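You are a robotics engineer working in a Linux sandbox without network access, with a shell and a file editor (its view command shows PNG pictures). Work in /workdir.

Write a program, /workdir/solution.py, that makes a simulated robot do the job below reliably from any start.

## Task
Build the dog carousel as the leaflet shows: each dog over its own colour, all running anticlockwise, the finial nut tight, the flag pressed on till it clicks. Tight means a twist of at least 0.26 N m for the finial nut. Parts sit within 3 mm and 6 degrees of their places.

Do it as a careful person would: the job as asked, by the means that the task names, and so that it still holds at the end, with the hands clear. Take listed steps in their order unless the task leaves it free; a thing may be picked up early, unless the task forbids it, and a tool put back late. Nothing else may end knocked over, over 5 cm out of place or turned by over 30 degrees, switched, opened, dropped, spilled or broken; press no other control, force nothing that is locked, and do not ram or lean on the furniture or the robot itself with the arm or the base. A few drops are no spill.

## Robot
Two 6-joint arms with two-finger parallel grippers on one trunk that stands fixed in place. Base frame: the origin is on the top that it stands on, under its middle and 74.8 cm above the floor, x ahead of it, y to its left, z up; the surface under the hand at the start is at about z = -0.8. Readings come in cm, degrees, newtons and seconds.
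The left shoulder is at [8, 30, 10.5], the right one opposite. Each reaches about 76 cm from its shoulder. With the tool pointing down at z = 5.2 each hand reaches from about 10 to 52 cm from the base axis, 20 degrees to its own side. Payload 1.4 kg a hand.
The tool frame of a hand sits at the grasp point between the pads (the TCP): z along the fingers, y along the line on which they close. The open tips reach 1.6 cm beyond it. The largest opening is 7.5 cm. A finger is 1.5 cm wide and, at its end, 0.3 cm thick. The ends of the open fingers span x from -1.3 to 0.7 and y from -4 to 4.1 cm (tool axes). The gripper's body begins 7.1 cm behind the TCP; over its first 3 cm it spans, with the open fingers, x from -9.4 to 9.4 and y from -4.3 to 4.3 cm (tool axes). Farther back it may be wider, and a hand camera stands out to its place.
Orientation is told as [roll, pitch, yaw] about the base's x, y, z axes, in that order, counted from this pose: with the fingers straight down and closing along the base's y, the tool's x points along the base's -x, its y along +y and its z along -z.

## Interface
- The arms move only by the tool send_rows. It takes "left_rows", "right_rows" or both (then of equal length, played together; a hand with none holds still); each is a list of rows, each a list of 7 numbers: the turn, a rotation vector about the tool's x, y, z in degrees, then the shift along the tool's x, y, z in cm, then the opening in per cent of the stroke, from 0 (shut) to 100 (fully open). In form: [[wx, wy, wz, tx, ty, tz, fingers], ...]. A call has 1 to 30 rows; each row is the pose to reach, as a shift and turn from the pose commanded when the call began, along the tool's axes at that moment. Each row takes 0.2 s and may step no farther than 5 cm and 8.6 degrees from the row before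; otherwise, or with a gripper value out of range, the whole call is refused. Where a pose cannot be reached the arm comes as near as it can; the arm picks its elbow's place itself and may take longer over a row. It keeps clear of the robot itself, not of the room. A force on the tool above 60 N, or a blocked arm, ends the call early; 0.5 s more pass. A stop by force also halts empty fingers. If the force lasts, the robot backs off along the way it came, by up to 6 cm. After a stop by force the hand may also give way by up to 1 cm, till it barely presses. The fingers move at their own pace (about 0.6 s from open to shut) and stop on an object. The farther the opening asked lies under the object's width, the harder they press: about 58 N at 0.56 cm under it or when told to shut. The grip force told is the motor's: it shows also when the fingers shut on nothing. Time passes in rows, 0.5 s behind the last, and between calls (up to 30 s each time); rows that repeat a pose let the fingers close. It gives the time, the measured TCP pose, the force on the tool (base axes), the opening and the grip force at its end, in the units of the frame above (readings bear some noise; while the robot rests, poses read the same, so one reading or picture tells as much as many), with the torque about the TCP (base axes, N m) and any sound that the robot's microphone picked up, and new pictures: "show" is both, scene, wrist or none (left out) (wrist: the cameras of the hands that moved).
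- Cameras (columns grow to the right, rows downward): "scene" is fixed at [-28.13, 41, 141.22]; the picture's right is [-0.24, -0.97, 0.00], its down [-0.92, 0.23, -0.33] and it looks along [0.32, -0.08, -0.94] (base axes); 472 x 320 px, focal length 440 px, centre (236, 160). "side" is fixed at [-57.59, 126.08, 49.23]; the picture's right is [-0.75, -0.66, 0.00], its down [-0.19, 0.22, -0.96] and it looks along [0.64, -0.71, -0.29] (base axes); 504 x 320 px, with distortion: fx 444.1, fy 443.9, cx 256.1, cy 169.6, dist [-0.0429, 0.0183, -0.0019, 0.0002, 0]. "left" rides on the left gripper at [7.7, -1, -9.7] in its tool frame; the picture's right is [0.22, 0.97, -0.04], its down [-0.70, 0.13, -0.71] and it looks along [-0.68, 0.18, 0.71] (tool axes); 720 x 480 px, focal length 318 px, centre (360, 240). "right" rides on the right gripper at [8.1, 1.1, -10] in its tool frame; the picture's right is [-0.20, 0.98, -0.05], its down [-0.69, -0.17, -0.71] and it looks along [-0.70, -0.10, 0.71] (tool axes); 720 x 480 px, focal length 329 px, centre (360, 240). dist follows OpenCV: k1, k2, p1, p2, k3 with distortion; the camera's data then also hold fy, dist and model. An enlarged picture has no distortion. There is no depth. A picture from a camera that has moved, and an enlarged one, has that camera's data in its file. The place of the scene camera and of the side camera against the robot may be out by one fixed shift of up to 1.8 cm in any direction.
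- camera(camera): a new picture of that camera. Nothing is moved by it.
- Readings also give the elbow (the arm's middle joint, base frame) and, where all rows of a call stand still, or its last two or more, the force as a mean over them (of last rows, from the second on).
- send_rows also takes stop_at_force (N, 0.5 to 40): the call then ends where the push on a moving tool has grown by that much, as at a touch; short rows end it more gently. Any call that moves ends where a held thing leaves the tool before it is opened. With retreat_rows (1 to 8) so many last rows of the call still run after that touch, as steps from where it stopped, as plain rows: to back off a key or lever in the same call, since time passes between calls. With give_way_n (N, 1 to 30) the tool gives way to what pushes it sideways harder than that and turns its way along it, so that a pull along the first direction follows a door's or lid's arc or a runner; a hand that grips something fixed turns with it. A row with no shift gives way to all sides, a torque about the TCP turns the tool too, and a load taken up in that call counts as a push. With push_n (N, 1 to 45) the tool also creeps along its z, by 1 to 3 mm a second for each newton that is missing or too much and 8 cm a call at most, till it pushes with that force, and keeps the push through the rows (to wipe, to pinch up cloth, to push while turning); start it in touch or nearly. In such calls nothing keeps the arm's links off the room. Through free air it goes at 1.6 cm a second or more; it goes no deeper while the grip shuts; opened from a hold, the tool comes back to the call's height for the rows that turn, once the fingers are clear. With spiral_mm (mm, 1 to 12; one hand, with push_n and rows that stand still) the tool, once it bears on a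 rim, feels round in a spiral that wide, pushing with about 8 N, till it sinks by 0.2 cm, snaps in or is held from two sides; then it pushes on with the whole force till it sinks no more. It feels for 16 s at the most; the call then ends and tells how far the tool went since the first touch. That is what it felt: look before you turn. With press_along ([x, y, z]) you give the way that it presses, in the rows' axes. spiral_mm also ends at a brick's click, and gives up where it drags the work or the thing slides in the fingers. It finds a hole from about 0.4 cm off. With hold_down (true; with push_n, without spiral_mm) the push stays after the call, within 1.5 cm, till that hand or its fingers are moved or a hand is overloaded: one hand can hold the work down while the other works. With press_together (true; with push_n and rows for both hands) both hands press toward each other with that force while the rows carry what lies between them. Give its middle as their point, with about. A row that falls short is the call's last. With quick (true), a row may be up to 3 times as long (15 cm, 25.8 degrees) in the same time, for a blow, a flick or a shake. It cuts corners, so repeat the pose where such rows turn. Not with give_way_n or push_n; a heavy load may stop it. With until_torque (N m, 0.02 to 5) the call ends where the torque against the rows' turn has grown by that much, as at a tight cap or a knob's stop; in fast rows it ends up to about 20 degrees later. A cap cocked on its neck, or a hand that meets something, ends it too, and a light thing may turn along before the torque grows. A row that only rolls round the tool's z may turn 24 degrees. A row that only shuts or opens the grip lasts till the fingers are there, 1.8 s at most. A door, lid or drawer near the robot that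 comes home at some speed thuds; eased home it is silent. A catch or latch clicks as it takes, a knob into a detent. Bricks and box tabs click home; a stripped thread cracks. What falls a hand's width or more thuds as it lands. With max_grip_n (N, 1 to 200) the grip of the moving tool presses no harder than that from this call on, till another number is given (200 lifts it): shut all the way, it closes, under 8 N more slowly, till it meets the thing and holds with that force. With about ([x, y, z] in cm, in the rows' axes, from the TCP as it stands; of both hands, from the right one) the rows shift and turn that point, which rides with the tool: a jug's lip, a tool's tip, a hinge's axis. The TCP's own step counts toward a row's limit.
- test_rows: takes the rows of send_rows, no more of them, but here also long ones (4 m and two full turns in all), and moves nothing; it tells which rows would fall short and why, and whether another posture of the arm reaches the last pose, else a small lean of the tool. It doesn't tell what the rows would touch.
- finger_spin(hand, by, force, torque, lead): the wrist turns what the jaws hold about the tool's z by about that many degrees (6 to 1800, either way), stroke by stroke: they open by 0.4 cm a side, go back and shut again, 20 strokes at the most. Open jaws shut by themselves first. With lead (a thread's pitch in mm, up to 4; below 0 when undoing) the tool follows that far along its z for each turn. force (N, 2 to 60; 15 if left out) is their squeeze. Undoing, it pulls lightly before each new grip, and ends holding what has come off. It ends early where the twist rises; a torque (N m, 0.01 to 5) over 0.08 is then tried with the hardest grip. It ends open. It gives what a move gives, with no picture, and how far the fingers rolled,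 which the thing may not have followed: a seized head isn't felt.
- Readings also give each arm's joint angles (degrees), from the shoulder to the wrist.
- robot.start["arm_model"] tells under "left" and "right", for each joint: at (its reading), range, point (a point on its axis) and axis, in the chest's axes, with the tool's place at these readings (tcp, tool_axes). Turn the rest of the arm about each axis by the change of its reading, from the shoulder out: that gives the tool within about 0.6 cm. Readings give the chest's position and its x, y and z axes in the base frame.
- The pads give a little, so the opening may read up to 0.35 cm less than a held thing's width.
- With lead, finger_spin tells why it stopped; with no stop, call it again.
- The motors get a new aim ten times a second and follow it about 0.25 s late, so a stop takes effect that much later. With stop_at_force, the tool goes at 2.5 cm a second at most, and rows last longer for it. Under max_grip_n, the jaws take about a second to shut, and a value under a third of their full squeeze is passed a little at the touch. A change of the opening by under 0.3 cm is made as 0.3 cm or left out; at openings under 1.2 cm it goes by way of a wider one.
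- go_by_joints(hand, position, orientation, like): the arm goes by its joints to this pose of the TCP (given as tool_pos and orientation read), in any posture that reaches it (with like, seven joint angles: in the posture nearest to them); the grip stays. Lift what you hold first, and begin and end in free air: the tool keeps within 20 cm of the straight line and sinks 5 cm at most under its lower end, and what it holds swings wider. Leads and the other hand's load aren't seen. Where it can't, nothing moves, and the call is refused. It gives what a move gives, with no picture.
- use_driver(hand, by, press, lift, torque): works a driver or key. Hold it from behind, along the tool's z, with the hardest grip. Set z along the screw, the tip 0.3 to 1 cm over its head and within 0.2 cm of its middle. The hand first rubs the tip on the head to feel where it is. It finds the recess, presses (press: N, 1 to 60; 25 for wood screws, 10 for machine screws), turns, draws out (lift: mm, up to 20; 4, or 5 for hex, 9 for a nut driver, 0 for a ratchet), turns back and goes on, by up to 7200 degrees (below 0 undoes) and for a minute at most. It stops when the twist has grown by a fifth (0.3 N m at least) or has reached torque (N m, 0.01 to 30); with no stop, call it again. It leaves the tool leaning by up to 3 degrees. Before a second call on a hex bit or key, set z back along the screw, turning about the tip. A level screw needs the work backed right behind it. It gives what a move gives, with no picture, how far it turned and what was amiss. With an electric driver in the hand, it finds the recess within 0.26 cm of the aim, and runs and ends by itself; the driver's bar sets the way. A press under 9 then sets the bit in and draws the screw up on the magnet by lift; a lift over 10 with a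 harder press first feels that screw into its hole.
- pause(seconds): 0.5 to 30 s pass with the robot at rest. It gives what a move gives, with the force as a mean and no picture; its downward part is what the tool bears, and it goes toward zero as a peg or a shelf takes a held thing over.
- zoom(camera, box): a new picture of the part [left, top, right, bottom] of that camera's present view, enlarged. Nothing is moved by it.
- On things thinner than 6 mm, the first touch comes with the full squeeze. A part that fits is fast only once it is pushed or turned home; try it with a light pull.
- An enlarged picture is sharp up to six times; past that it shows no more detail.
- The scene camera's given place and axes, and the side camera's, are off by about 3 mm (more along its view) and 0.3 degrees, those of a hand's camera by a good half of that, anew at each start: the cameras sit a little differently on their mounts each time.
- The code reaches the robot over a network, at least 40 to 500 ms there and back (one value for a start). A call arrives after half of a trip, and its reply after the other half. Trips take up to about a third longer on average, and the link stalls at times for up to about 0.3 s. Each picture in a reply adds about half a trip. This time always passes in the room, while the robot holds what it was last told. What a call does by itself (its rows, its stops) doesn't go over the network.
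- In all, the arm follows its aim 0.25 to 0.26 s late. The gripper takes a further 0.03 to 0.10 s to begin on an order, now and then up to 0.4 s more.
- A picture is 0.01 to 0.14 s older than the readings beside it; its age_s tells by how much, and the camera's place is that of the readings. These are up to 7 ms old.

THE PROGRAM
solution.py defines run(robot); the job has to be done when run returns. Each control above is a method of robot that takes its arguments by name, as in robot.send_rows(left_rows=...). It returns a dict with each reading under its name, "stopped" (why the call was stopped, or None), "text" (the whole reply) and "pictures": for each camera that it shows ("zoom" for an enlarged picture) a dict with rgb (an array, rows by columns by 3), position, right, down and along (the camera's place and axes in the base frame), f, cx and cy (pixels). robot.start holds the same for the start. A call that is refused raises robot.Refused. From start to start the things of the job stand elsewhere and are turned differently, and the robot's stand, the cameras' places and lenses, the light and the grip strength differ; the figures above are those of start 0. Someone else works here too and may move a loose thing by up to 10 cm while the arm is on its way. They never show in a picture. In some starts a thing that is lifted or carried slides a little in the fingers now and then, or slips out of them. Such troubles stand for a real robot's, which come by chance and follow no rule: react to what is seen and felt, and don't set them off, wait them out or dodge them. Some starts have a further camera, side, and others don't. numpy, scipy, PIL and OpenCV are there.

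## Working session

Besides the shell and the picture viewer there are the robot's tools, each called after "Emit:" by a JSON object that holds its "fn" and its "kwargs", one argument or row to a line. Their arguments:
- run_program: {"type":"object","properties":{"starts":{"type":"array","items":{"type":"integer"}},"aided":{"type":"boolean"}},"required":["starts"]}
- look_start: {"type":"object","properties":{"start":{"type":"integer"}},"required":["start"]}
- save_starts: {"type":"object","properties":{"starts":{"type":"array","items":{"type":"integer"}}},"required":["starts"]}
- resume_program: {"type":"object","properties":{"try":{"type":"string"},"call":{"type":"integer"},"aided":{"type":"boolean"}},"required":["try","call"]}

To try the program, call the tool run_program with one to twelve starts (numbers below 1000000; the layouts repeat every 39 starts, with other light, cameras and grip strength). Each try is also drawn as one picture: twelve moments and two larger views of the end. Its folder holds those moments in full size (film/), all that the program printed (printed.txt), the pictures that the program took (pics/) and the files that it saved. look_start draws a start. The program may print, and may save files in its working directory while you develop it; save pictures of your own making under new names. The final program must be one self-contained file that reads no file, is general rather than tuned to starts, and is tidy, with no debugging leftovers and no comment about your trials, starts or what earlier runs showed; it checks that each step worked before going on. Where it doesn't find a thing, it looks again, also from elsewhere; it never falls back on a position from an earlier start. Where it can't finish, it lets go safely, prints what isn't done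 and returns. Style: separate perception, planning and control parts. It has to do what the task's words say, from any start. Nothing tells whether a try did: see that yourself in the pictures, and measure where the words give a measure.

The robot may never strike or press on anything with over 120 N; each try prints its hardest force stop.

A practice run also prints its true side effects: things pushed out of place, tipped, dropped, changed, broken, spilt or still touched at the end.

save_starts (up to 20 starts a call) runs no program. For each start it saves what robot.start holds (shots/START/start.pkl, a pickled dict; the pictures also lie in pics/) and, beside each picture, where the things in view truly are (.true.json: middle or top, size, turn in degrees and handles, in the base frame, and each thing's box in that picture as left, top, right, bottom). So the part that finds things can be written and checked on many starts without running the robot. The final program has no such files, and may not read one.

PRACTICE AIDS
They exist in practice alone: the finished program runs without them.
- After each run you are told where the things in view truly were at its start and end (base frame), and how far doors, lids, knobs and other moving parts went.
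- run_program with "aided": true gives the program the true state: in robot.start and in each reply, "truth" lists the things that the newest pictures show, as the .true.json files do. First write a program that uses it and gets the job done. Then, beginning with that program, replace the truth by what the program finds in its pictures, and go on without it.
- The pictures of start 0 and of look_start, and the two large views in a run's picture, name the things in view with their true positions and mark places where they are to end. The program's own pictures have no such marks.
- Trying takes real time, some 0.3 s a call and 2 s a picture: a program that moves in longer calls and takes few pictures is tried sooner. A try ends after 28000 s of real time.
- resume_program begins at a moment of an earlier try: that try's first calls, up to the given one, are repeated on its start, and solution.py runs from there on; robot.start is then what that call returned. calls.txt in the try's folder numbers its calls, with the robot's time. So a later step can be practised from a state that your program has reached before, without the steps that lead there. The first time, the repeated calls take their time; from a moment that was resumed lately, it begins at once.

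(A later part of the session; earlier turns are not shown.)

View /workdir/v/a.png

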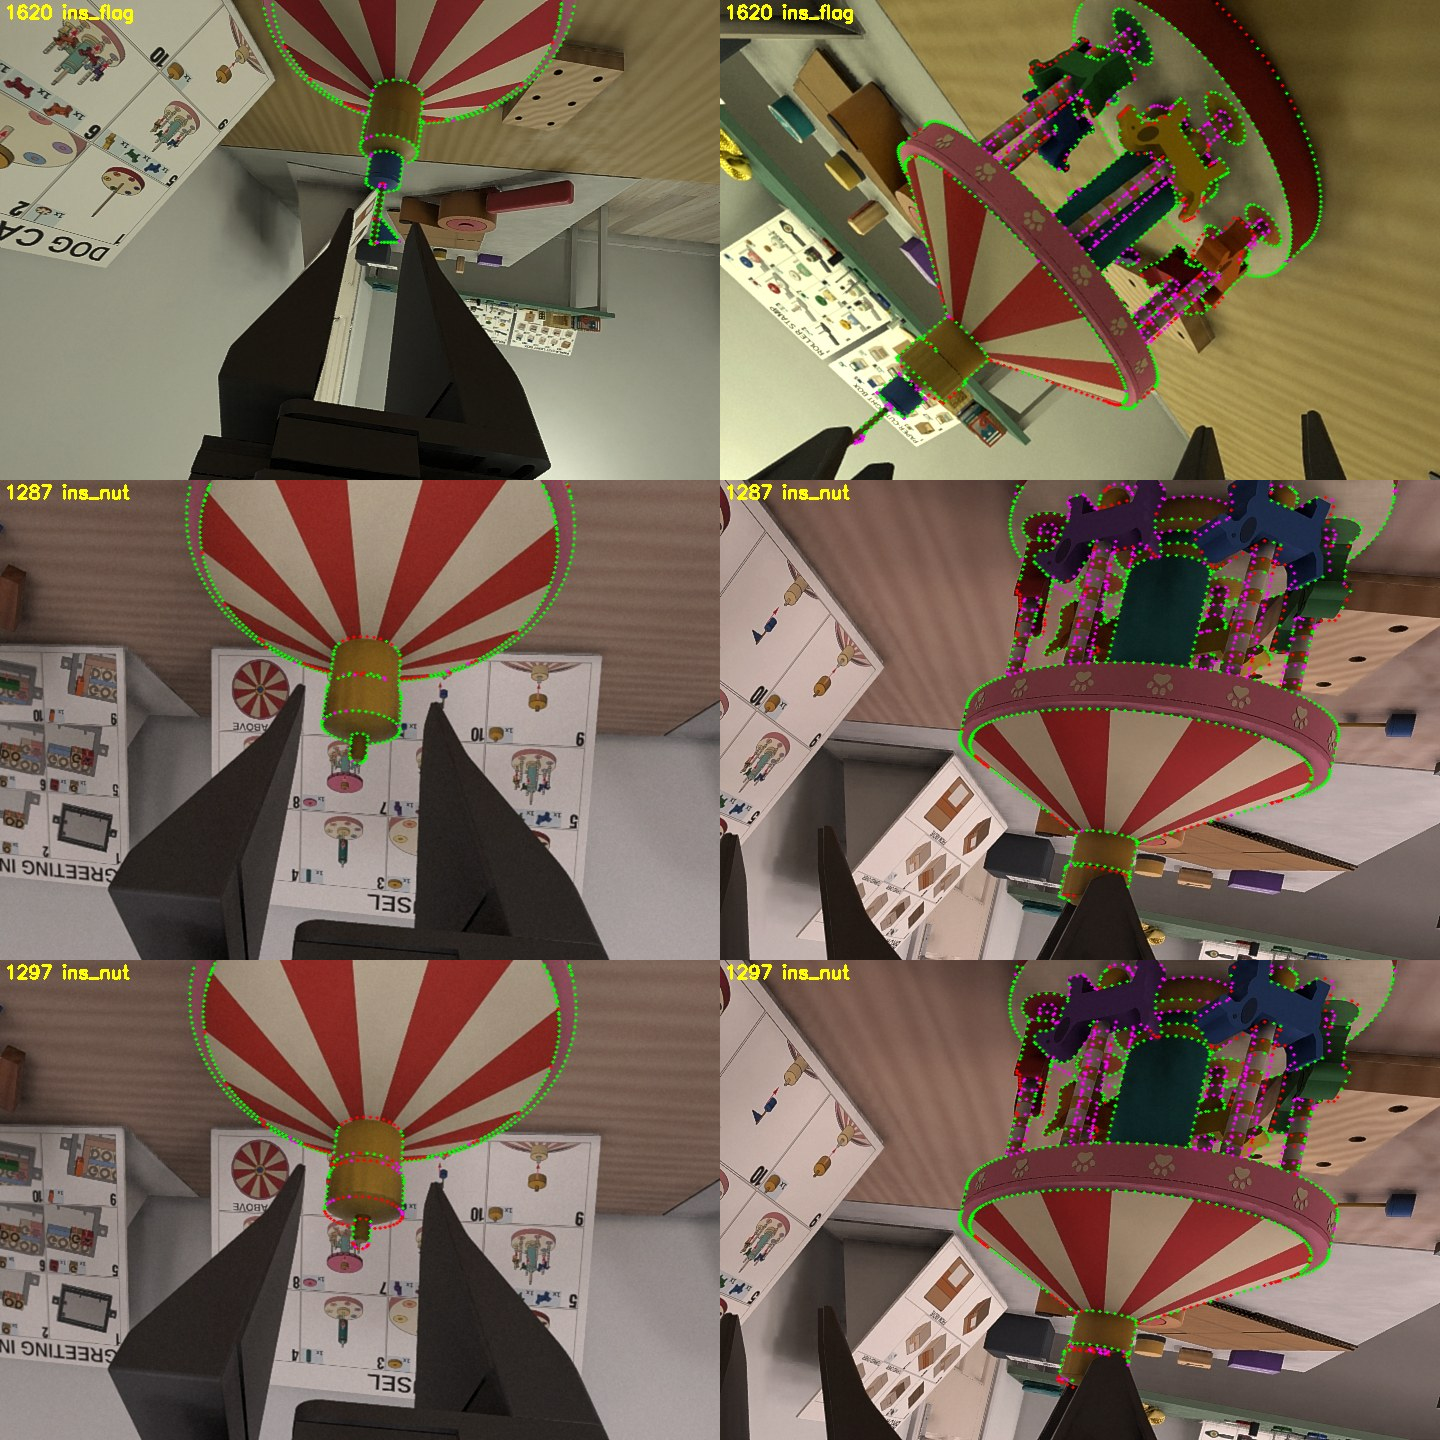

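```bash
cd /workdir && wc -l src/*.py && cat src/c_vision.py
```

```text
   187 src/a_geom.py
   216 src/b_shapes.py
   372 src/c_fit.py
   252 src/c_search.py
   302 src/c_vision.py
   242 src/d_space.py
   115 src/e_world.py
   249 src/f_plan.py
    67 src/g_views.py
   194 src/m_arm.py
   109 src/n_mover.py
   118 src/o_scout.py
   322 src/p_build.py
  2745 total


# ======================================================================================
# Perception: taking pictures and measuring with them
# ======================================================================================

SEARCH_ORDER = ("deck", "ceiling", "roof", "column", "rack", "foot", *DOGS, "nut", "flag", "pole")
ARM_ERROR = np.array([0.3, 0.3, 0.3, 0.2, 0.2, 0.2])
GRIP_PLAY = np.array([1.0, 2.0, 1.0, 0.12, 0.08, 0.12])
SEAT_PLAY = {"pole": [1.5, 1.5, 0, 0.04, 0.04, 0.1], "flag": [3, 3, 10, 0.04, 0.04, 0.2],
             **dict.fromkeys(DOGS, [2, 2, 6, 0.12, 0.12, 0.2])}
SNUG = [0.3, 0.3, 0, 0.03, 0.03, 0.2]
SEEN = 0.33  # a thing counts as seen with this share of its edges


class Calibration:
    """Kalman filter for what an arm's readings leave out: joint offsets, base shift, camera shift, survey scale."""

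    def __init__(self, arm, pivot, scale_spread):
        self.arm, self.pivot, self.state = arm, pivot, np.zeros(13)
        self.covariance = np.diag([1, 1, 1, 4, 3, 4.5, 1.5, 1.5, 1, 0.17, 0.17, 0.17, scale_spread]) ** 2

    def _tool(self, state, joints):
        tool = shifted(self.arm.nominal.forward(joints + state[:6]) @ pose(state[9:12]), state[6:9])
        return shifted(tool, state[12] * (tool[:3, 3] - self.pivot))

    def expected(self, joints):
        """The tool pose that the hand camera should tell, and its derivative by the state."""
        tool = self._tool(self.state, joints)
        return tool, np.stack([twist(self._tool(self.state + e, joints), tool) * 1e3 for e in np.eye(13) / 1e3], 1)

    def doubt(self, slope):
        return slope @ self.covariance @ slope.T + np.diag(ARM_ERROR ** 2)

    def update(self, joints, seen, information):
        tool, slope = self.expected(joints)
        gain = self.covariance @ slope.T @ np.linalg.inv(self.doubt(slope) + np.linalg.inv(information + 1e-3 * np.eye(6)))
        self.state = self.state + gain @ twist(seen, tool)
        self.covariance = self.covariance - gain @ slope @ self.covariance
        self.arm.kinematics.offsets = self.state[:6]
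        self.arm.kinematics.base = self.arm.nominal.base + self.state[6:9]


class Eyes:
    def __init__(self, robot, world, arms):
        self.robot, self.world, self.arms = robot, world, arms
        self.cameras = robot.start["pictures"]
        scene = self.cameras["scene"]
        self.overhead = Picture.told(scene)
        self.palettes = {"scene": Palette.from_whites(scene["rgb"]), **{arm.name: Palette() for arm in arms}}
        self.table_colours = {arm.name: np.zeros((0, 3)) for arm in arms}
        self.album = []

    def scene(self, earlier=None):
        """A sharp picture from the scene camera and the mask of what the arms hide; earlier fills that in."""
        whole = self.robot.camera(camera="scene")["pictures"]["scene"]
        height, width = np.array(whole["rgb"].shape[:2]) / 3
        tiles = [self._zoom("scene", [x * width, y * height, (x + 1) * width, (y + 1) * height])
                 for x in range(3) for y in range(3)]
        picture = Picture(stitched(whole, tiles, 3), self.palettes["scene"], self.overhead)
        hidden = covered(picture, np.vstack([arm.spheres() for arm in self.arms]) + [0, 0, 0, 2.5])
        if earlier:
            other, other_hidden = earlier
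            both, fill = ~hidden & ~other_hidden, hidden & ~other_hidden
            picture.rgb[fill] = other.rgb[fill] * np.median((picture.rgb[both] + 1) / (other.rgb[both] + 1), 0)
            hidden &= other_hidden
        return picture, hidden

    def hand(self, arm, around=None):
        """A picture from a hand camera, enlarged to show just the given points."""
        tool = arm.where()
        if around is None:
            data = self.robot.camera(camera=arm.name)["pictures"][arm.name]
        else:
            data = self._enlarged(arm.name, tool @ arm.lens, around)
        screen = np.vstack([other.screen() for other in self.arms])
        return Picture(data, self.palettes[arm.name], tool @ arm.lens, [Link(tool[:3, 3], ARM_ERROR)], screen)

    def glance(self, parts):
        """A picture from the scene camera, enlarged to show just these things."""
        data = self._enlarged("scene", self.overhead, self.world.outline(*parts))
        screen = np.vstack([arm.screen(1.5) for arm in self.arms])
        link = Link(parts[0].where()[:3, 3], [0.1, 0.1, 0.1, 0.15, 0.15, 0])
        return Picture(data, self.palettes["scene"], self.overhead, [link], screen)

    def _enlarged(self, camera, frame, points):
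        whole, local = self.cameras[camera], place(inverse(frame), points)
        centre = np.array([whole["cx"], whole["cy"]], float)
        flat = np.clip(whole["f"] * local[:, :2] / np.maximum(local[:, 2:], 0.1) / centre, -1, 1)
        half = np.clip(np.ptp(flat, axis=0).max() / 2 + 0.03, 1 / 6, 0.99)
        middle = 1 + np.clip((flat.min(0) + flat.max(0)) / 2, half - 1, 1 - half)
        return self._zoom(camera, [*(middle - half) * centre, *(middle + half) * centre])

    def _zoom(self, camera, box):
        return self.robot.zoom(camera=camera, box=[float(v) for v in box])["pictures"]["zoom"]

    def figures(self, links):
        """Figures of all known parts. links maps parts and arms to their links; what they move is fitted."""
        return {part: Figure(part.kind, part.where(), self.world.scale, links.get(part.parent, []) + links.get(part, []),
                             part in links or part.parent in links)
                for part in self.world.all() if part.known()}

    def lay_out(self, picture, hidden):
        """Finds the deck, the table's colour, the leaflets, the loose parts and what else lies about."""
        world = self.world
        deck = Search(picture, world.table, (5, -40), (65, 85), hidden).deck(world.scale, 0.03)
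        if deck is None:
            return False
        world.deck.put(deck.now())
        world.resize(deck.size())
        middle = deck.now()[:3, 3]
        before = middle + [r * heading(a) for r in range(9, 24, 2) for a in range(90, 271, 6)]
        colours = picture.sample(picture.project(before)[0][None])[0]
        picture.palette.table = np.median(colours[np.argsort(hue_of(colours)[1])[len(colours) // 4:]], 0)
        search = self.search(picture, hidden)
        world.fixtures = search.leaflets(middle)
        self.find(search)
        world.clutter = [search.clutter()]
        world.area = cv2.convexHull(np.float32([part.where()[:2, 3] + 4 * heading(a)[:2]
                                                for part in world.things() for a in range(0, 360, 45)]))[:, 0]
        return True

    def search(self, picture, hidden=None):
        middle = self.world.deck.where()[:2, 3] if self.world.area is None else self.world.area.mean(0)
        if hidden is None:
            hidden = covered(picture, np.vstack([arm.spheres() for arm in self.arms]))
        search = Search(picture, self.world.table, middle - [55, 60], middle + [35, 60], hidden)
        search.walls = self.world.fixtures
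        return search

    def find(self, search):
        """Looks for the things whose places are unknown: on the table, and on the deck if they were over it."""
        world = self.world
        search.take(self.figures({}).values())
        for part in [part for kind in SEARCH_ORDER for part in world.all(kind) if part.frame is None]:
            if part is world.deck:
                figure = self._find_deck(search)
            elif part is world.rack:
                figure = search.rack(world.scale, np.array([pole.frame[:3, 3] for pole in world.on(part)]) / world.scale)
            else:
                fell = part.last is not None and part.last[2, 3] > world.table + DECK_TOP
                levels = world.table + world.scale * np.array([0, DECK_TOP][:1 + fell])
                figure = next(filter(None, (search.part(part.kind, world.scale, level, part.mistaken, part.last)
                                            for level in levels)), None)
            if figure:
                part.put(figure.now())
                search.take(f for f in self.figures({part: []}).values() if f.fitted)

    def _find_deck(self, search):
        world = self.world
        lids = world.built("roof") or world.built("ceiling")
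        if not lids:
            return search.deck(world.scale, 0)
        lid = search.part(lids[0].kind, world.scale, world.table + lids[0].frame[2, 3])
        return lid and Figure("deck", pose([*lid.now()[:2, 3], world.table], world.deck.last[:3, :3]), world.scale)

    def check(self, picture, parts):
        """Forgets the places of those things that a picture should show but does not. Tells whether all are there."""
        gone = False
        for part in parts:
            figures = self.figures({part: [sliding(part.kind, part.where(), self.world.scale, 2, 0.2)]}).values()
            fit = Fit([picture], list(figures))
            fit.set_state(0 * fit.state())
            fit.refine((4, 2.5))
            if sum(figure.expected for figure in figures) > 25 and support_of(figures) < 0.6 * SEEN:
                part.lose()
                gone = True
        return not gone

    def calibrate(self, calibration):
        """Takes one look with a hand camera at the known things, and learns from it where the hand truly is."""
        arm = calibration.arm
        tool, slope = calibration.expected(arm.joints)
        picture = self.hand(arm)
        picture.frame, picture.links = tool @ arm.lens, [Link(tool[:3, 3], np.linalg.cholesky(1.5 * calibration.doubt(slope)))]
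        self._balance(arm, picture)
        figures = list(self.figures({part: [] for part in self.world.on(None) if part is not self.world.rack}).values())
        Fit([picture], figures).explore(5, 1500).refine((10, 6, 4))
        tool, loose = moved(tool, picture.links), 10 * ARM_ERROR
        picture.rest([Link(tool[:3, 3], loose)])
        fit = Fit([picture], figures).refine((4, 3, 2.5))
        if sum(figure.found for figure in figures) < 80 or support_of(figures) < 0.5:
            return False
        calibration.update(arm.joints, moved(tool, picture.links), fit.information / np.outer(loose, loose))
        picture.rest([])
        self.album.append(picture)
        return True

    def _balance(self, arm, picture):
        """Sets a hand camera's colour balance so that the table looks as it does to the scene camera."""
        clutter, table = self.world.clutter[0], self.palettes["scene"].table
        pixels, depth = picture.project(clutter.plan.point(np.argwhere(clutter.apart > 3)[::7], self.world.table))
        raw = picture.sample(pixels[None])[0][picture.shows(pixels) & (depth > 3)] / picture.palette.gain
        raw = raw[(raw.max(1) > 0.55 * picture.level) & (raw.max(1) < 250)]
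        seen = self.table_colours[arm.name] = np.vstack([self.table_colours[arm.name], raw / raw.sum(1, keepdims=True)])
        if len(seen) > 20:
            palette = self.palettes[arm.name] = Palette(table / np.median(seen, 0), table)
            picture.rgb, picture.palette = picture.rgb * palette.gain / picture.palette.gain, palette

    def adopt(self, calibration):
        """Takes over the camera shift and the true scale that a calibration has found."""
        factor, pivot = 1 / (1 + calibration.state[12]), calibration.pivot

        def true(frame):
            return shifted(frame, (factor - 1) * (frame[:3, 3] - pivot))

        calibration.arm.lens = shifted(calibration.arm.lens, calibration.state[9:12])
        self.overhead = true(self.overhead)
        self.world.resize(self.world.scale * factor)
        for item in self.album + [part for part in self.world.on(None) if part.known()]:
            item.frame = true(item.frame)

    def review(self):
        """Makes the loose parts' poses exact with the pictures of the calibration, which show them from many sides."""
        for part in self.world.on(None):
            views = [(p, *p.project(part.where()[:3, 3])) for p in self.album if part.known()]
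            near = sorted((view for view in views if view[0].shows(view[1], 25) and view[2] > 5), key=lambda v: v[2])
            if near:
                self.identify(part, [view[0] for view in near[:5]])
        self.album = []

    def identify(self, part, pictures):
        """Settles from near views whether a thing on the table is the part, and how it lies."""
        frame, scale = part.where(), self.world.scale
        guesses = self._headings(part)
        support = self._refit(part, guesses, pictures, 0.25)
        if part in self.world.parts and (support < 0.55 or frame[2, 2] < 0.95):
            spot = pictures[0].project(place(frame, middle_of(part.kind) * scale))[0]
            level = place(frame, outline_points(part.kind, 0.1) * scale)[:, 2].min()
            guesses = [part.where()] + [g for _, g in self.search(pictures[0]).guesses(part.kind, scale, [spot], level)[:4]]
            support = self._refit(part, guesses, pictures, 0.25)
        part.sure = support > SEEN

    def locate(self, part, pictures, doubt=0.4):
        """The pose of a part in terms of the arm that took the first picture, or None if it is not where it was."""
        base = part.parent or part
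        if self._refit(base, [base.where()], pictures, doubt) < SEEN:
            base.lose()
            return None
        if part.parent and not self.inspect(part, pictures):
            return None
        return inverse(pictures[0].links[0].motion()) @ part.where()

    def inspect(self, part, pictures, guesses=()):
        """Measures how a part sits on the deck or in the rack. Tells whether it was seen."""
        def links(frame):
            return {part.parent: [], part: [Link(frame[:3, 3], SEAT_PLAY.get(part.kind, SNUG))]}

        support, figures = self._fit(part, [part.where(), *guesses], pictures, links, 1)
        if support > SEEN:
            part.put(figures[part].now(), part.parent)
        return support > SEEN

    def measure(self, part, pictures, doubt):
        """Fits the held part and the deck together. Gives the motion from there to the arm's terms, or None."""
        world, arm, carrier = self.world, part.parent, self.world.carrier(part.kind)

        def links(_):
            return {carrier: [Link(carrier.where()[:3, 3], SEAT_PLAY.get(carrier.kind, SNUG))], arm: pictures[0].links,
                    world.deck: [sliding("deck", world.deck.where(), world.scale, 1.5 * doubt, 0.15 * doubt)],
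                    part: [Link.along(arm.where() @ pose(PAD), doubt * GRIP_PLAY)]}

        support, figures = self._fit(part, self._headings(part)[:1 + (doubt > 1)], pictures, links, 3)
        if min(support, support_of([figures[world.deck], figures[carrier]])) < SEEN:
            return None
        to_arm = inverse(pictures[0].links[0].motion())
        part.put(to_arm @ figures[part].now(), arm)
        for thing in (world.deck, carrier):
            thing.put(figures[thing].now(), thing.parent)
        return to_arm

    def _headings(self, part):
        """The part's pose, and for a dog also the pose with head and tail exchanged."""
        middle = middle_of(part.kind) * self.world.scale
        return [part.where()] + [part.where() @ turned_about(np.eye(4), middle, 180 * UP)] * (part.kind in DOGS)

    def _refit(self, part, guesses, pictures, doubt):
        """Fits a thing on the table anew. Gives the share of its edges that were found."""
        def links(frame):
            angle = 50 * doubt / max(SHAPES[part.kind][0][0].bound, 2.5)
            return {part: [sliding(part.kind, frame, self.world.scale, angle, doubt)]}

        support, figures = self._fit(part, guesses, pictures, links, 3)
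        if support > SEEN:
            part.put(figures[part].now())
        return support

    def _fit(self, part, guesses, pictures, links, rounds):
        """Fits a part from several guesses of its pose. Gives the support and the figures of the best fit."""
        results, frame = [], part.frame
        for guess in guesses:
            part.put(guess, part.parent)
            figures = self.figures(links(guess))
            fit = Fit(pictures, list(figures.values()))
            fit.set_state(0 * fit.state())
            fit.explore(rounds, 500).refine()
            support = support_of([figures[thing] for thing in [part] + self.world.on(part)])
            results.append((support - 0.05 * bool(results), figures, fit, fit.state()))
        support, figures, fit, state = max(results, key=lambda result: result[0])
        fit.set_state(state)
        part.frame = frame
        return support, figures
```

```bash
cd /workdir && cat src/p_build.py
```

```text
# ======================================================================================
# Control: the job
# ======================================================================================

NOMINAL_TABLE = 0.4
PATIENCE = 12  # attempts for one part
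GRIP_FORCE = {"ceiling": 40, "roof": 40, "nut": 45, "flag": 60, "column": 30}
ENTRY = {  # how deep a part creeps at first, and from what depth on its pin or hole holds it
    "foot": (1.8, 1.3), "column": (1.8, 1.3), "pole": (1.4, 0.9), "ceiling": (2.8, 2.3), "roof": (2.8, 2.3),
    "nut": (1.1, 0.35), "flag": (1.0, 0.45), **dict.fromkeys(DOGS, (1.2, 0.8)),
}
HARDEST_GRIP = 200
RUNNING_FORCE, TIGHTENING_FORCES, CLICK_FORCE = 9.0, (16.0, 22.0, 10.0), 45.0  # down the mast
SNUG_TORQUE, ENOUGH_TORQUE, TIGHT_TORQUE = 0.15, 0.3, 0.38
SWINGS, NUT_TURNS = (120, 100, 80, 50), 10


class Builder:
    def __init__(self, robot):
        self.arms = [Arm(robot, name) for name in ("left", "right")]
        self.world = World(NOMINAL_TABLE)
        self.eyes = Eyes(robot, self.world, self.arms)
        self.planner = Planner(self.world, self.arms)
        self.mover = Mover(self.world, self.planner, self.arms)
        self.scout = Scout(self.world, self.eyes, self.mover)
        self.move, self.twist = None, 0.0

    def build(self):
        """Mounts part after part. A step that does not work out is planned afresh from what is seen then."""
        attempts = collections.Counter()
        while part := self.planner.next_part():
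            attempts[part] += 1
            if attempts[part] > PATIENCE:
                raise Trouble(f"the {part.name} could not be mounted")
            try:
                self.advance(part)
            except Trouble as trouble:
                print(f"Trying again: {trouble}")
                self.recover(part)

    def advance(self, part):
        """Takes the next step with a part."""
        world = self.world
        if not self.scout.confirm() or world.unsettled or not (part.known() and world.deck.known()):
            world.unsettled = False
            self.scout.seek(part)
        elif part.parent is world.deck:
            {"nut": self.tighten, "flag": self.click}[part.kind](part)
            part.done = True
        else:
            held = [replace(self.move, hold=part.frame, cost=0.0)] if part.holder() else None
            move = self.choose(part, self.planner.move(part, held))
            if not held:
                self.take(part, move)
            (self.seat if move.final else self.lay)(part, move)

    def choose(self, part, move):
        if move is None:
            part.sure = False
            raise Trouble(f"the hands have no way to handle the {part.name}")
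        self.move = move
        return move

    def recover(self, part):
        """Frees the hands after a step has failed, and takes note of what has slipped out of them."""
        for arm in self.arms:
            with contextlib.suppress(Trouble):
                if part.parent is arm and not arm.holds(self.move.width):
                    part.lose()
                if arm.opening == 0 and not self.world.on(arm):
                    arm.open(self.move.width + LOOSEN_BY)
                self.mover.withdraw(arm)

    def retire(self):
        """Sets down what is still in a hand, and takes both hands away."""
        for arm in self.arms:
            with contextlib.suppress(Trouble):
                for part in self.world.on(arm):
                    self.lay(part, self.choose(part, self.planner.relay(part, [replace(self.move, hold=part.frame)])))
        for arm in 2 * self.arms:
            with contextlib.suppress(Trouble):
                self.mover.park(arm)

    def pictures(self, arm, watcher, *parts):
        return [self.eyes.hand(arm)] + ([self.eyes.hand(watcher, self.world.outline(*parts))] if watcher else [])

    def fail(self, part, move, reason):
        """The trouble of a move that had better not be chosen again."""
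        part.failures.append(move)
        return Trouble(reason)

    def approach(self, part, move):
        """Brings the open hand high over a part."""
        arm = move.arm
        tools = [shifted(backed(move.tool, APPROACH), height * UP) for height in (4, 2, 0)]
        try:
            self.mover.make_room(arm, arm.kinematics.joints(move.tool))
            arm.open(move.width + OPEN_BY)
            self.mover.travel(arm, arm.kinematics.joints(tools[self.mover.space(arm).tool_clearance(tools, 1.0).argmax()]))
        except Trouble as trouble:
            raise self.fail(part, move, trouble) from trouble

    def aim(self, part, move, watcher=None):
        """Corrects the move's tool pose by a look at the part."""
        seen = self.eyes.locate(part, self.pictures(move.arm, watcher, part.parent or part, part))
        if seen is None:
            if part.known():
                part.lose()
            raise self.fail(part, move, f"the {part.name} is not where it was")
        if is_round(part.kind, seen):
            seen = seen @ spin(bearing((move.tool @ move.hold)[:3, 0]) - bearing(seen[:3, 0]))
        distance, angle = gap(seen, move.tool @ move.hold)
        if distance > 1.5 or angle > 15:
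            raise Trouble(f"the {part.name} has moved")
        move.tool = seen @ inverse(move.hold)

    def descend(self, part, move, watcher=None):
        self.aim(part, move, watcher)
        move.arm.settle(backed(move.tool, APPROACH), 0.5, pace=1.5, tries=2)
        move.arm.settle(backed(move.tool, 1.6), 0.15, tries=3)
        self.aim(part, move, watcher)
        move.arm.settle(backed(move.tool, 0.35), 0.1, tries=2)

    def grasp(self, part, move, force=None):
        move.arm.settle(move.tool, 0.07, tries=4)
        move.arm.shut(force or GRIP_FORCE.get(part.kind, 22))
        if not move.arm.holds(move.width):
            part.sure = False
            raise self.fail(part, move, f"the fingers missed the {part.name}")

    def take(self, part, move):
        arm = move.arm
        self.approach(part, move)
        if not self.scout.undisturbed():
            self.world.unsettled = True
            raise Trouble("something has been moved")
        self.descend(part, move)
        self.grasp(part, move)
        part.frame, part.parent, part.sure = move.hold, arm, True
        arm.settle(shifted(arm.where(), LIFT * UP), tries=1)
        self.mover.withdraw(arm)

    def lay(self, part, move):
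        """Sets a part down on the table, to be taken anew."""
        arm, tool = move.arm, move.target @ inverse(part.frame)
        self.mover.travel(arm, arm.kinematics.joints(shifted(tool, LIFT * UP)))
        arm.settle(shifted(tool, 0.8 * UP), 0.15)
        arm.lower(tool, 0.2)
        arm.open(move.width + LOOSEN_BY)
        frame = part.where()
        part.sure = frame[2, 2] > 0.9
        part.put(levelled(frame, self.world.table) if part.sure else move.target)
        arm.line(shifted(arm.where(), (LIFT + 1) * UP))

    def sight(self, part, move, watcher, doubt):
        """The tool pose with which the held part just meets its pin or hole, and the way up from there."""
        world, carrier = self.world, self.world.carrier(part.kind)
        pictures = self.pictures(move.arm, watcher, part, carrier)
        to_arm = self.eyes.measure(part, pictures, doubt)
        if to_arm is None:
            to_arm = self.eyes.measure(part, pictures, 6.0)
        if to_arm is None:
            world.unsettled = not self.scout.undisturbed()
            raise Trouble(f"the {part.name} is not seen over its place")
        distance, angle = gap(part.frame, move.hold)
        if distance > 1.0 or angle > 7:
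            raise Trouble(f"the {part.name} has shifted in the fingers")
        seat = world.seat(part)
        if part.kind not in DOGS:
            seat = pose(seat[:3, 3], levelled(inverse(to_arm) @ part.where(), 0)[:3, :3])
        if carrier is not world.deck:
            seat = carrier.where() @ spin(bearing(seat[:3, 0]) - bearing(carrier.where()[:3, 0]))
            seat = seat @ pose((LEVELS[part.kind][0] - LEVELS[carrier.kind][0]) * world.scale * UP)
        entry = to_arm @ seat @ pose(world.stroke(part.kind) * UP)
        return entry @ inverse(part.frame), entry[:3, 2]

    def seat(self, part, move):
        """Threads the held part onto its pin or into its hole, watched by both hand cameras."""
        world, arm, stroke = self.world, move.arm, self.world.stroke(part.kind)
        tool, (creep, held_from) = move.target @ inverse(part.frame), ENTRY[part.kind]
        tools = [shifted(tool, height * UP) for height in (stroke + HOVER, move.drop)]
        tools += clockwise(tool, move.target[:3, 3], [FIRST_TURN] * (part.kind == "nut"))
        postures, mouth, eyes = arm.kinematics.solve(tools)[0], UP * DOG_BELLY * (part.kind in DOGS), []
        self.mover.travel(arm, postures[0])
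        for attempt in range(6):
            if attempt % 3 == 0:
                marks = world.outline(part, world.carrier(part.kind))
                watcher = self.mover.watcher(arm, place(move.target, mouth + (stroke + 0.3) * UP), marks, postures, eyes)
                eyes += [watcher.eye()] if watcher else []
                entry, up = self.sight(part, move, watcher, 1.5)
                arm.settle(shifted(entry, 0.6 * up), 0.1, place(part.frame, mouth))
            entry, up = self.sight(part, move, watcher, 1.0)
            entry = shifted(entry, 0.1 * (attempt % 3 > 0) * heading(135 * attempt))
            arm.settle(shifted(entry, 0.35 * up), 0.08, place(part.frame, mouth))
            depth = creep - arm.lower(shifted(entry, -creep * up))
            if 0.45 < depth < held_from:
                depth = creep - arm.lower(shifted(entry, -creep * up), give=0.8)
            if depth > held_from:
                break
            arm.settle(shifted(entry, 0.6 * up), tries=1)
        else:
            raise Trouble(f"the {part.name} does not go into its place")
        if part.kind == "nut":
            self.screw(part, arm, FIRST_TURN)
        elif part.kind != "flag":
            arm.lower(shifted(entry, (move.drop - stroke - 0.3 * (move.drop == 0)) * up), 0.5)
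        arm.open(move.width + LOOSEN_BY)
        loose = part.kind in ("nut", "flag")
        seat = shifted(world.seat(part), max(stroke - depth, 0.25) * loose * UP)
        part.put(seat @ spin(bearing(part.where()[:3, 0]) - bearing(seat[:3, 0])), world.deck)
        arm.line(backed(arm.where(), APPROACH) if part.kind == "flag" else shifted(entry, max(HOVER, 4.5 - stroke) * up), 1.5)
        self.verify(part, self.pictures(arm, watcher, part, world.deck))
        part.done = arm.clicked if part.kind == "flag" else not loose

    def verify(self, part, pictures):
        """Makes sure that a part has come to sit in its place."""
        if not self.scout.seated(part, pictures):
            if part.known():
                part.lose()
            raise Trouble(f"the {part.name} is not in its place")
        if part.kind not in ("nut", "flag") and self.world.height(part) > 0.5:
            part.put(part.where())
            raise Trouble(f"the {part.name} has not slid home")

    def engage(self, part, move, swing=0.0):
        """Puts the open fingers round a part on top of the mast. Gives the arm that watches."""
        top = part.where()[:3, 3]
        postures = move.arm.kinematics.solve(clockwise(move.tool, top, [0, swing / 2, swing]))[0]
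        self.approach(part, move)
        watcher = self.mover.watcher(move.arm, top, self.world.outline(part, *self.world.built("roof")), postures)
        if watcher is None:
            self.mover.make_room(move.arm, postures)
        self.descend(part, move, watcher)
        return watcher

    def screw(self, nut, arm, swing):
        """Runs the held nut down, pressing so that the deck stays put. Tells whether it has met resistance."""
        angles = [0, 1, 2.5, 6, *np.linspace(12, swing - 7, int(swing / 8) - 1), swing - 2, swing]
        tools = clockwise(arm.where(), nut.where()[:3, 3], angles)
        arm.press(tools[:3], RUNNING_FORCE * np.array([0.5, 1, 1]))
        if arm.twist() < SNUG_TORQUE and arm.press(tools[3:], RUNNING_FORCE, until_torque=SNUG_TORQUE):
            return True
        snug = arm.twist() > SNUG_TORQUE
        arm.ease(RUNNING_FORCE)
        return snug

    def wrench(self, nut, arm, swing, force):
        """Turns the held nut on by small steps until it is tight or something slips. Gives the twist that it bore."""
        start, axis, angle, twists = arm.where(), nut.where()[:3, 3], 0.0, [0.0] * 3
        arm.press([start] * 4, np.linspace(0, force, 5)[1:])
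        while angle < swing and np.mean(twists[-3:]) < TIGHT_TORQUE and min(twists[-12:]) < SNUG_TORQUE:
            angle += np.clip(7 * (TIGHT_TORQUE - twists[-1]), 0.5, 2.5)
            if arm.press(clockwise(start, axis, [angle]), force):
                raise Trouble(f"the {arm.name} arm was stopped")
            twists.append(arm.twist())
        arm.ease(force)
        return max(np.mean(twists[-count:]) - 0.04 / count for count in (3, 6, 10))

    def tighten(self, nut):
        """Runs the nut down stroke by stroke, then tightens it."""
        move, swing = self.planner.turning(nut, SWINGS, TIGHTENING_FORCES[0])
        watcher = self.engage(nut, self.choose(nut, move), swing)
        arm, forces, snug = move.arm, list(2 * TIGHTENING_FORCES), False
        for _ in range(int(NUT_TURNS * 360 / swing) + len(forces)):
            self.grasp(nut, move, snug and HARDEST_GRIP)
            if snug:
                self.twist = self.wrench(nut, arm, swing, forces[0])
                snug = self.twist > SNUG_TORQUE
                del forces[:int(snug)]
            else:
                snug = self.screw(nut, arm, swing)
            arm.open(move.width + OPEN_BY)
            if self.twist > ENOUGH_TORQUE or not forces:
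                break
            turned = -twist(arm.where(), move.tool)[2]
            self.mover.go(arm, arm.kinematics.solve(clockwise(move.tool, nut.where()[:3, 3], np.linspace(turned, 0, 15)))[0])
            self.aim(nut, move, watcher)
        else:
            raise Trouble("the finial nut does not get tight")
        arm.line(backed(arm.where(), 3.0))

    def push(self, arm):
        """Presses down, harder and harder. Tells whether something has clicked."""
        start, force, arm.clicked = arm.where(), 0.0, False
        while not arm.clicked and force < CLICK_FORCE and start[2, 3] - arm.where()[2, 3] < 0.8 + 0.03 * force:
            force += 3.0
            if arm.press([start] * 2, [force - 1.5, force]):
                raise Trouble(f"the {arm.name} arm was stopped")
        arm.ease(force)
        return arm.clicked

    def click(self, flag):
        """Sets the fingertips on the cap of the flag that sits loose on its peg, and presses it home."""
        moves = (self.planner.turning(flag, [0], share * CLICK_FORCE)[0] for share in (0.8, 0.6, 0.4))
        move = self.choose(flag, next(filter(None, moves), None))
        arm = move.arm
        watcher = self.engage(flag, move)
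        tips, cap = place(move.tool, FINGER_TIPS), place(move.tool @ move.hold, CAP_HEIGHT * self.world.scale * UP)
        tool = shifted(move.tool, cap - np.average(tips, 0, np.exp(5 * (cap[2] - tips[:, 2]))))
        arm.settle(shifted(tool, 0.45 * UP), 0.07)
        arm.open(move.width)
        arm.lower(tool)
        clicked = self.push(arm)
        arm.open(move.width + OPEN_BY)
        arm.line(shifted(arm.where(), APPROACH * UP))
        if not clicked:
            self.verify(flag, self.pictures(arm, watcher, flag, self.world.deck))
            raise self.fail(flag, move, "the flag has not clicked")


def run(robot):
    builder = Builder(robot)
    try:
        builder.scout.survey()
        builder.build()
    except (Trouble, robot.Refused) as trouble:
        print(f"Giving up: {trouble}")
    builder.retire()
    undone = [part.name for part in builder.world.parts if not part.done]
    print("Not done: " + ", ".join(undone) if undone else "The carousel is built.")
```

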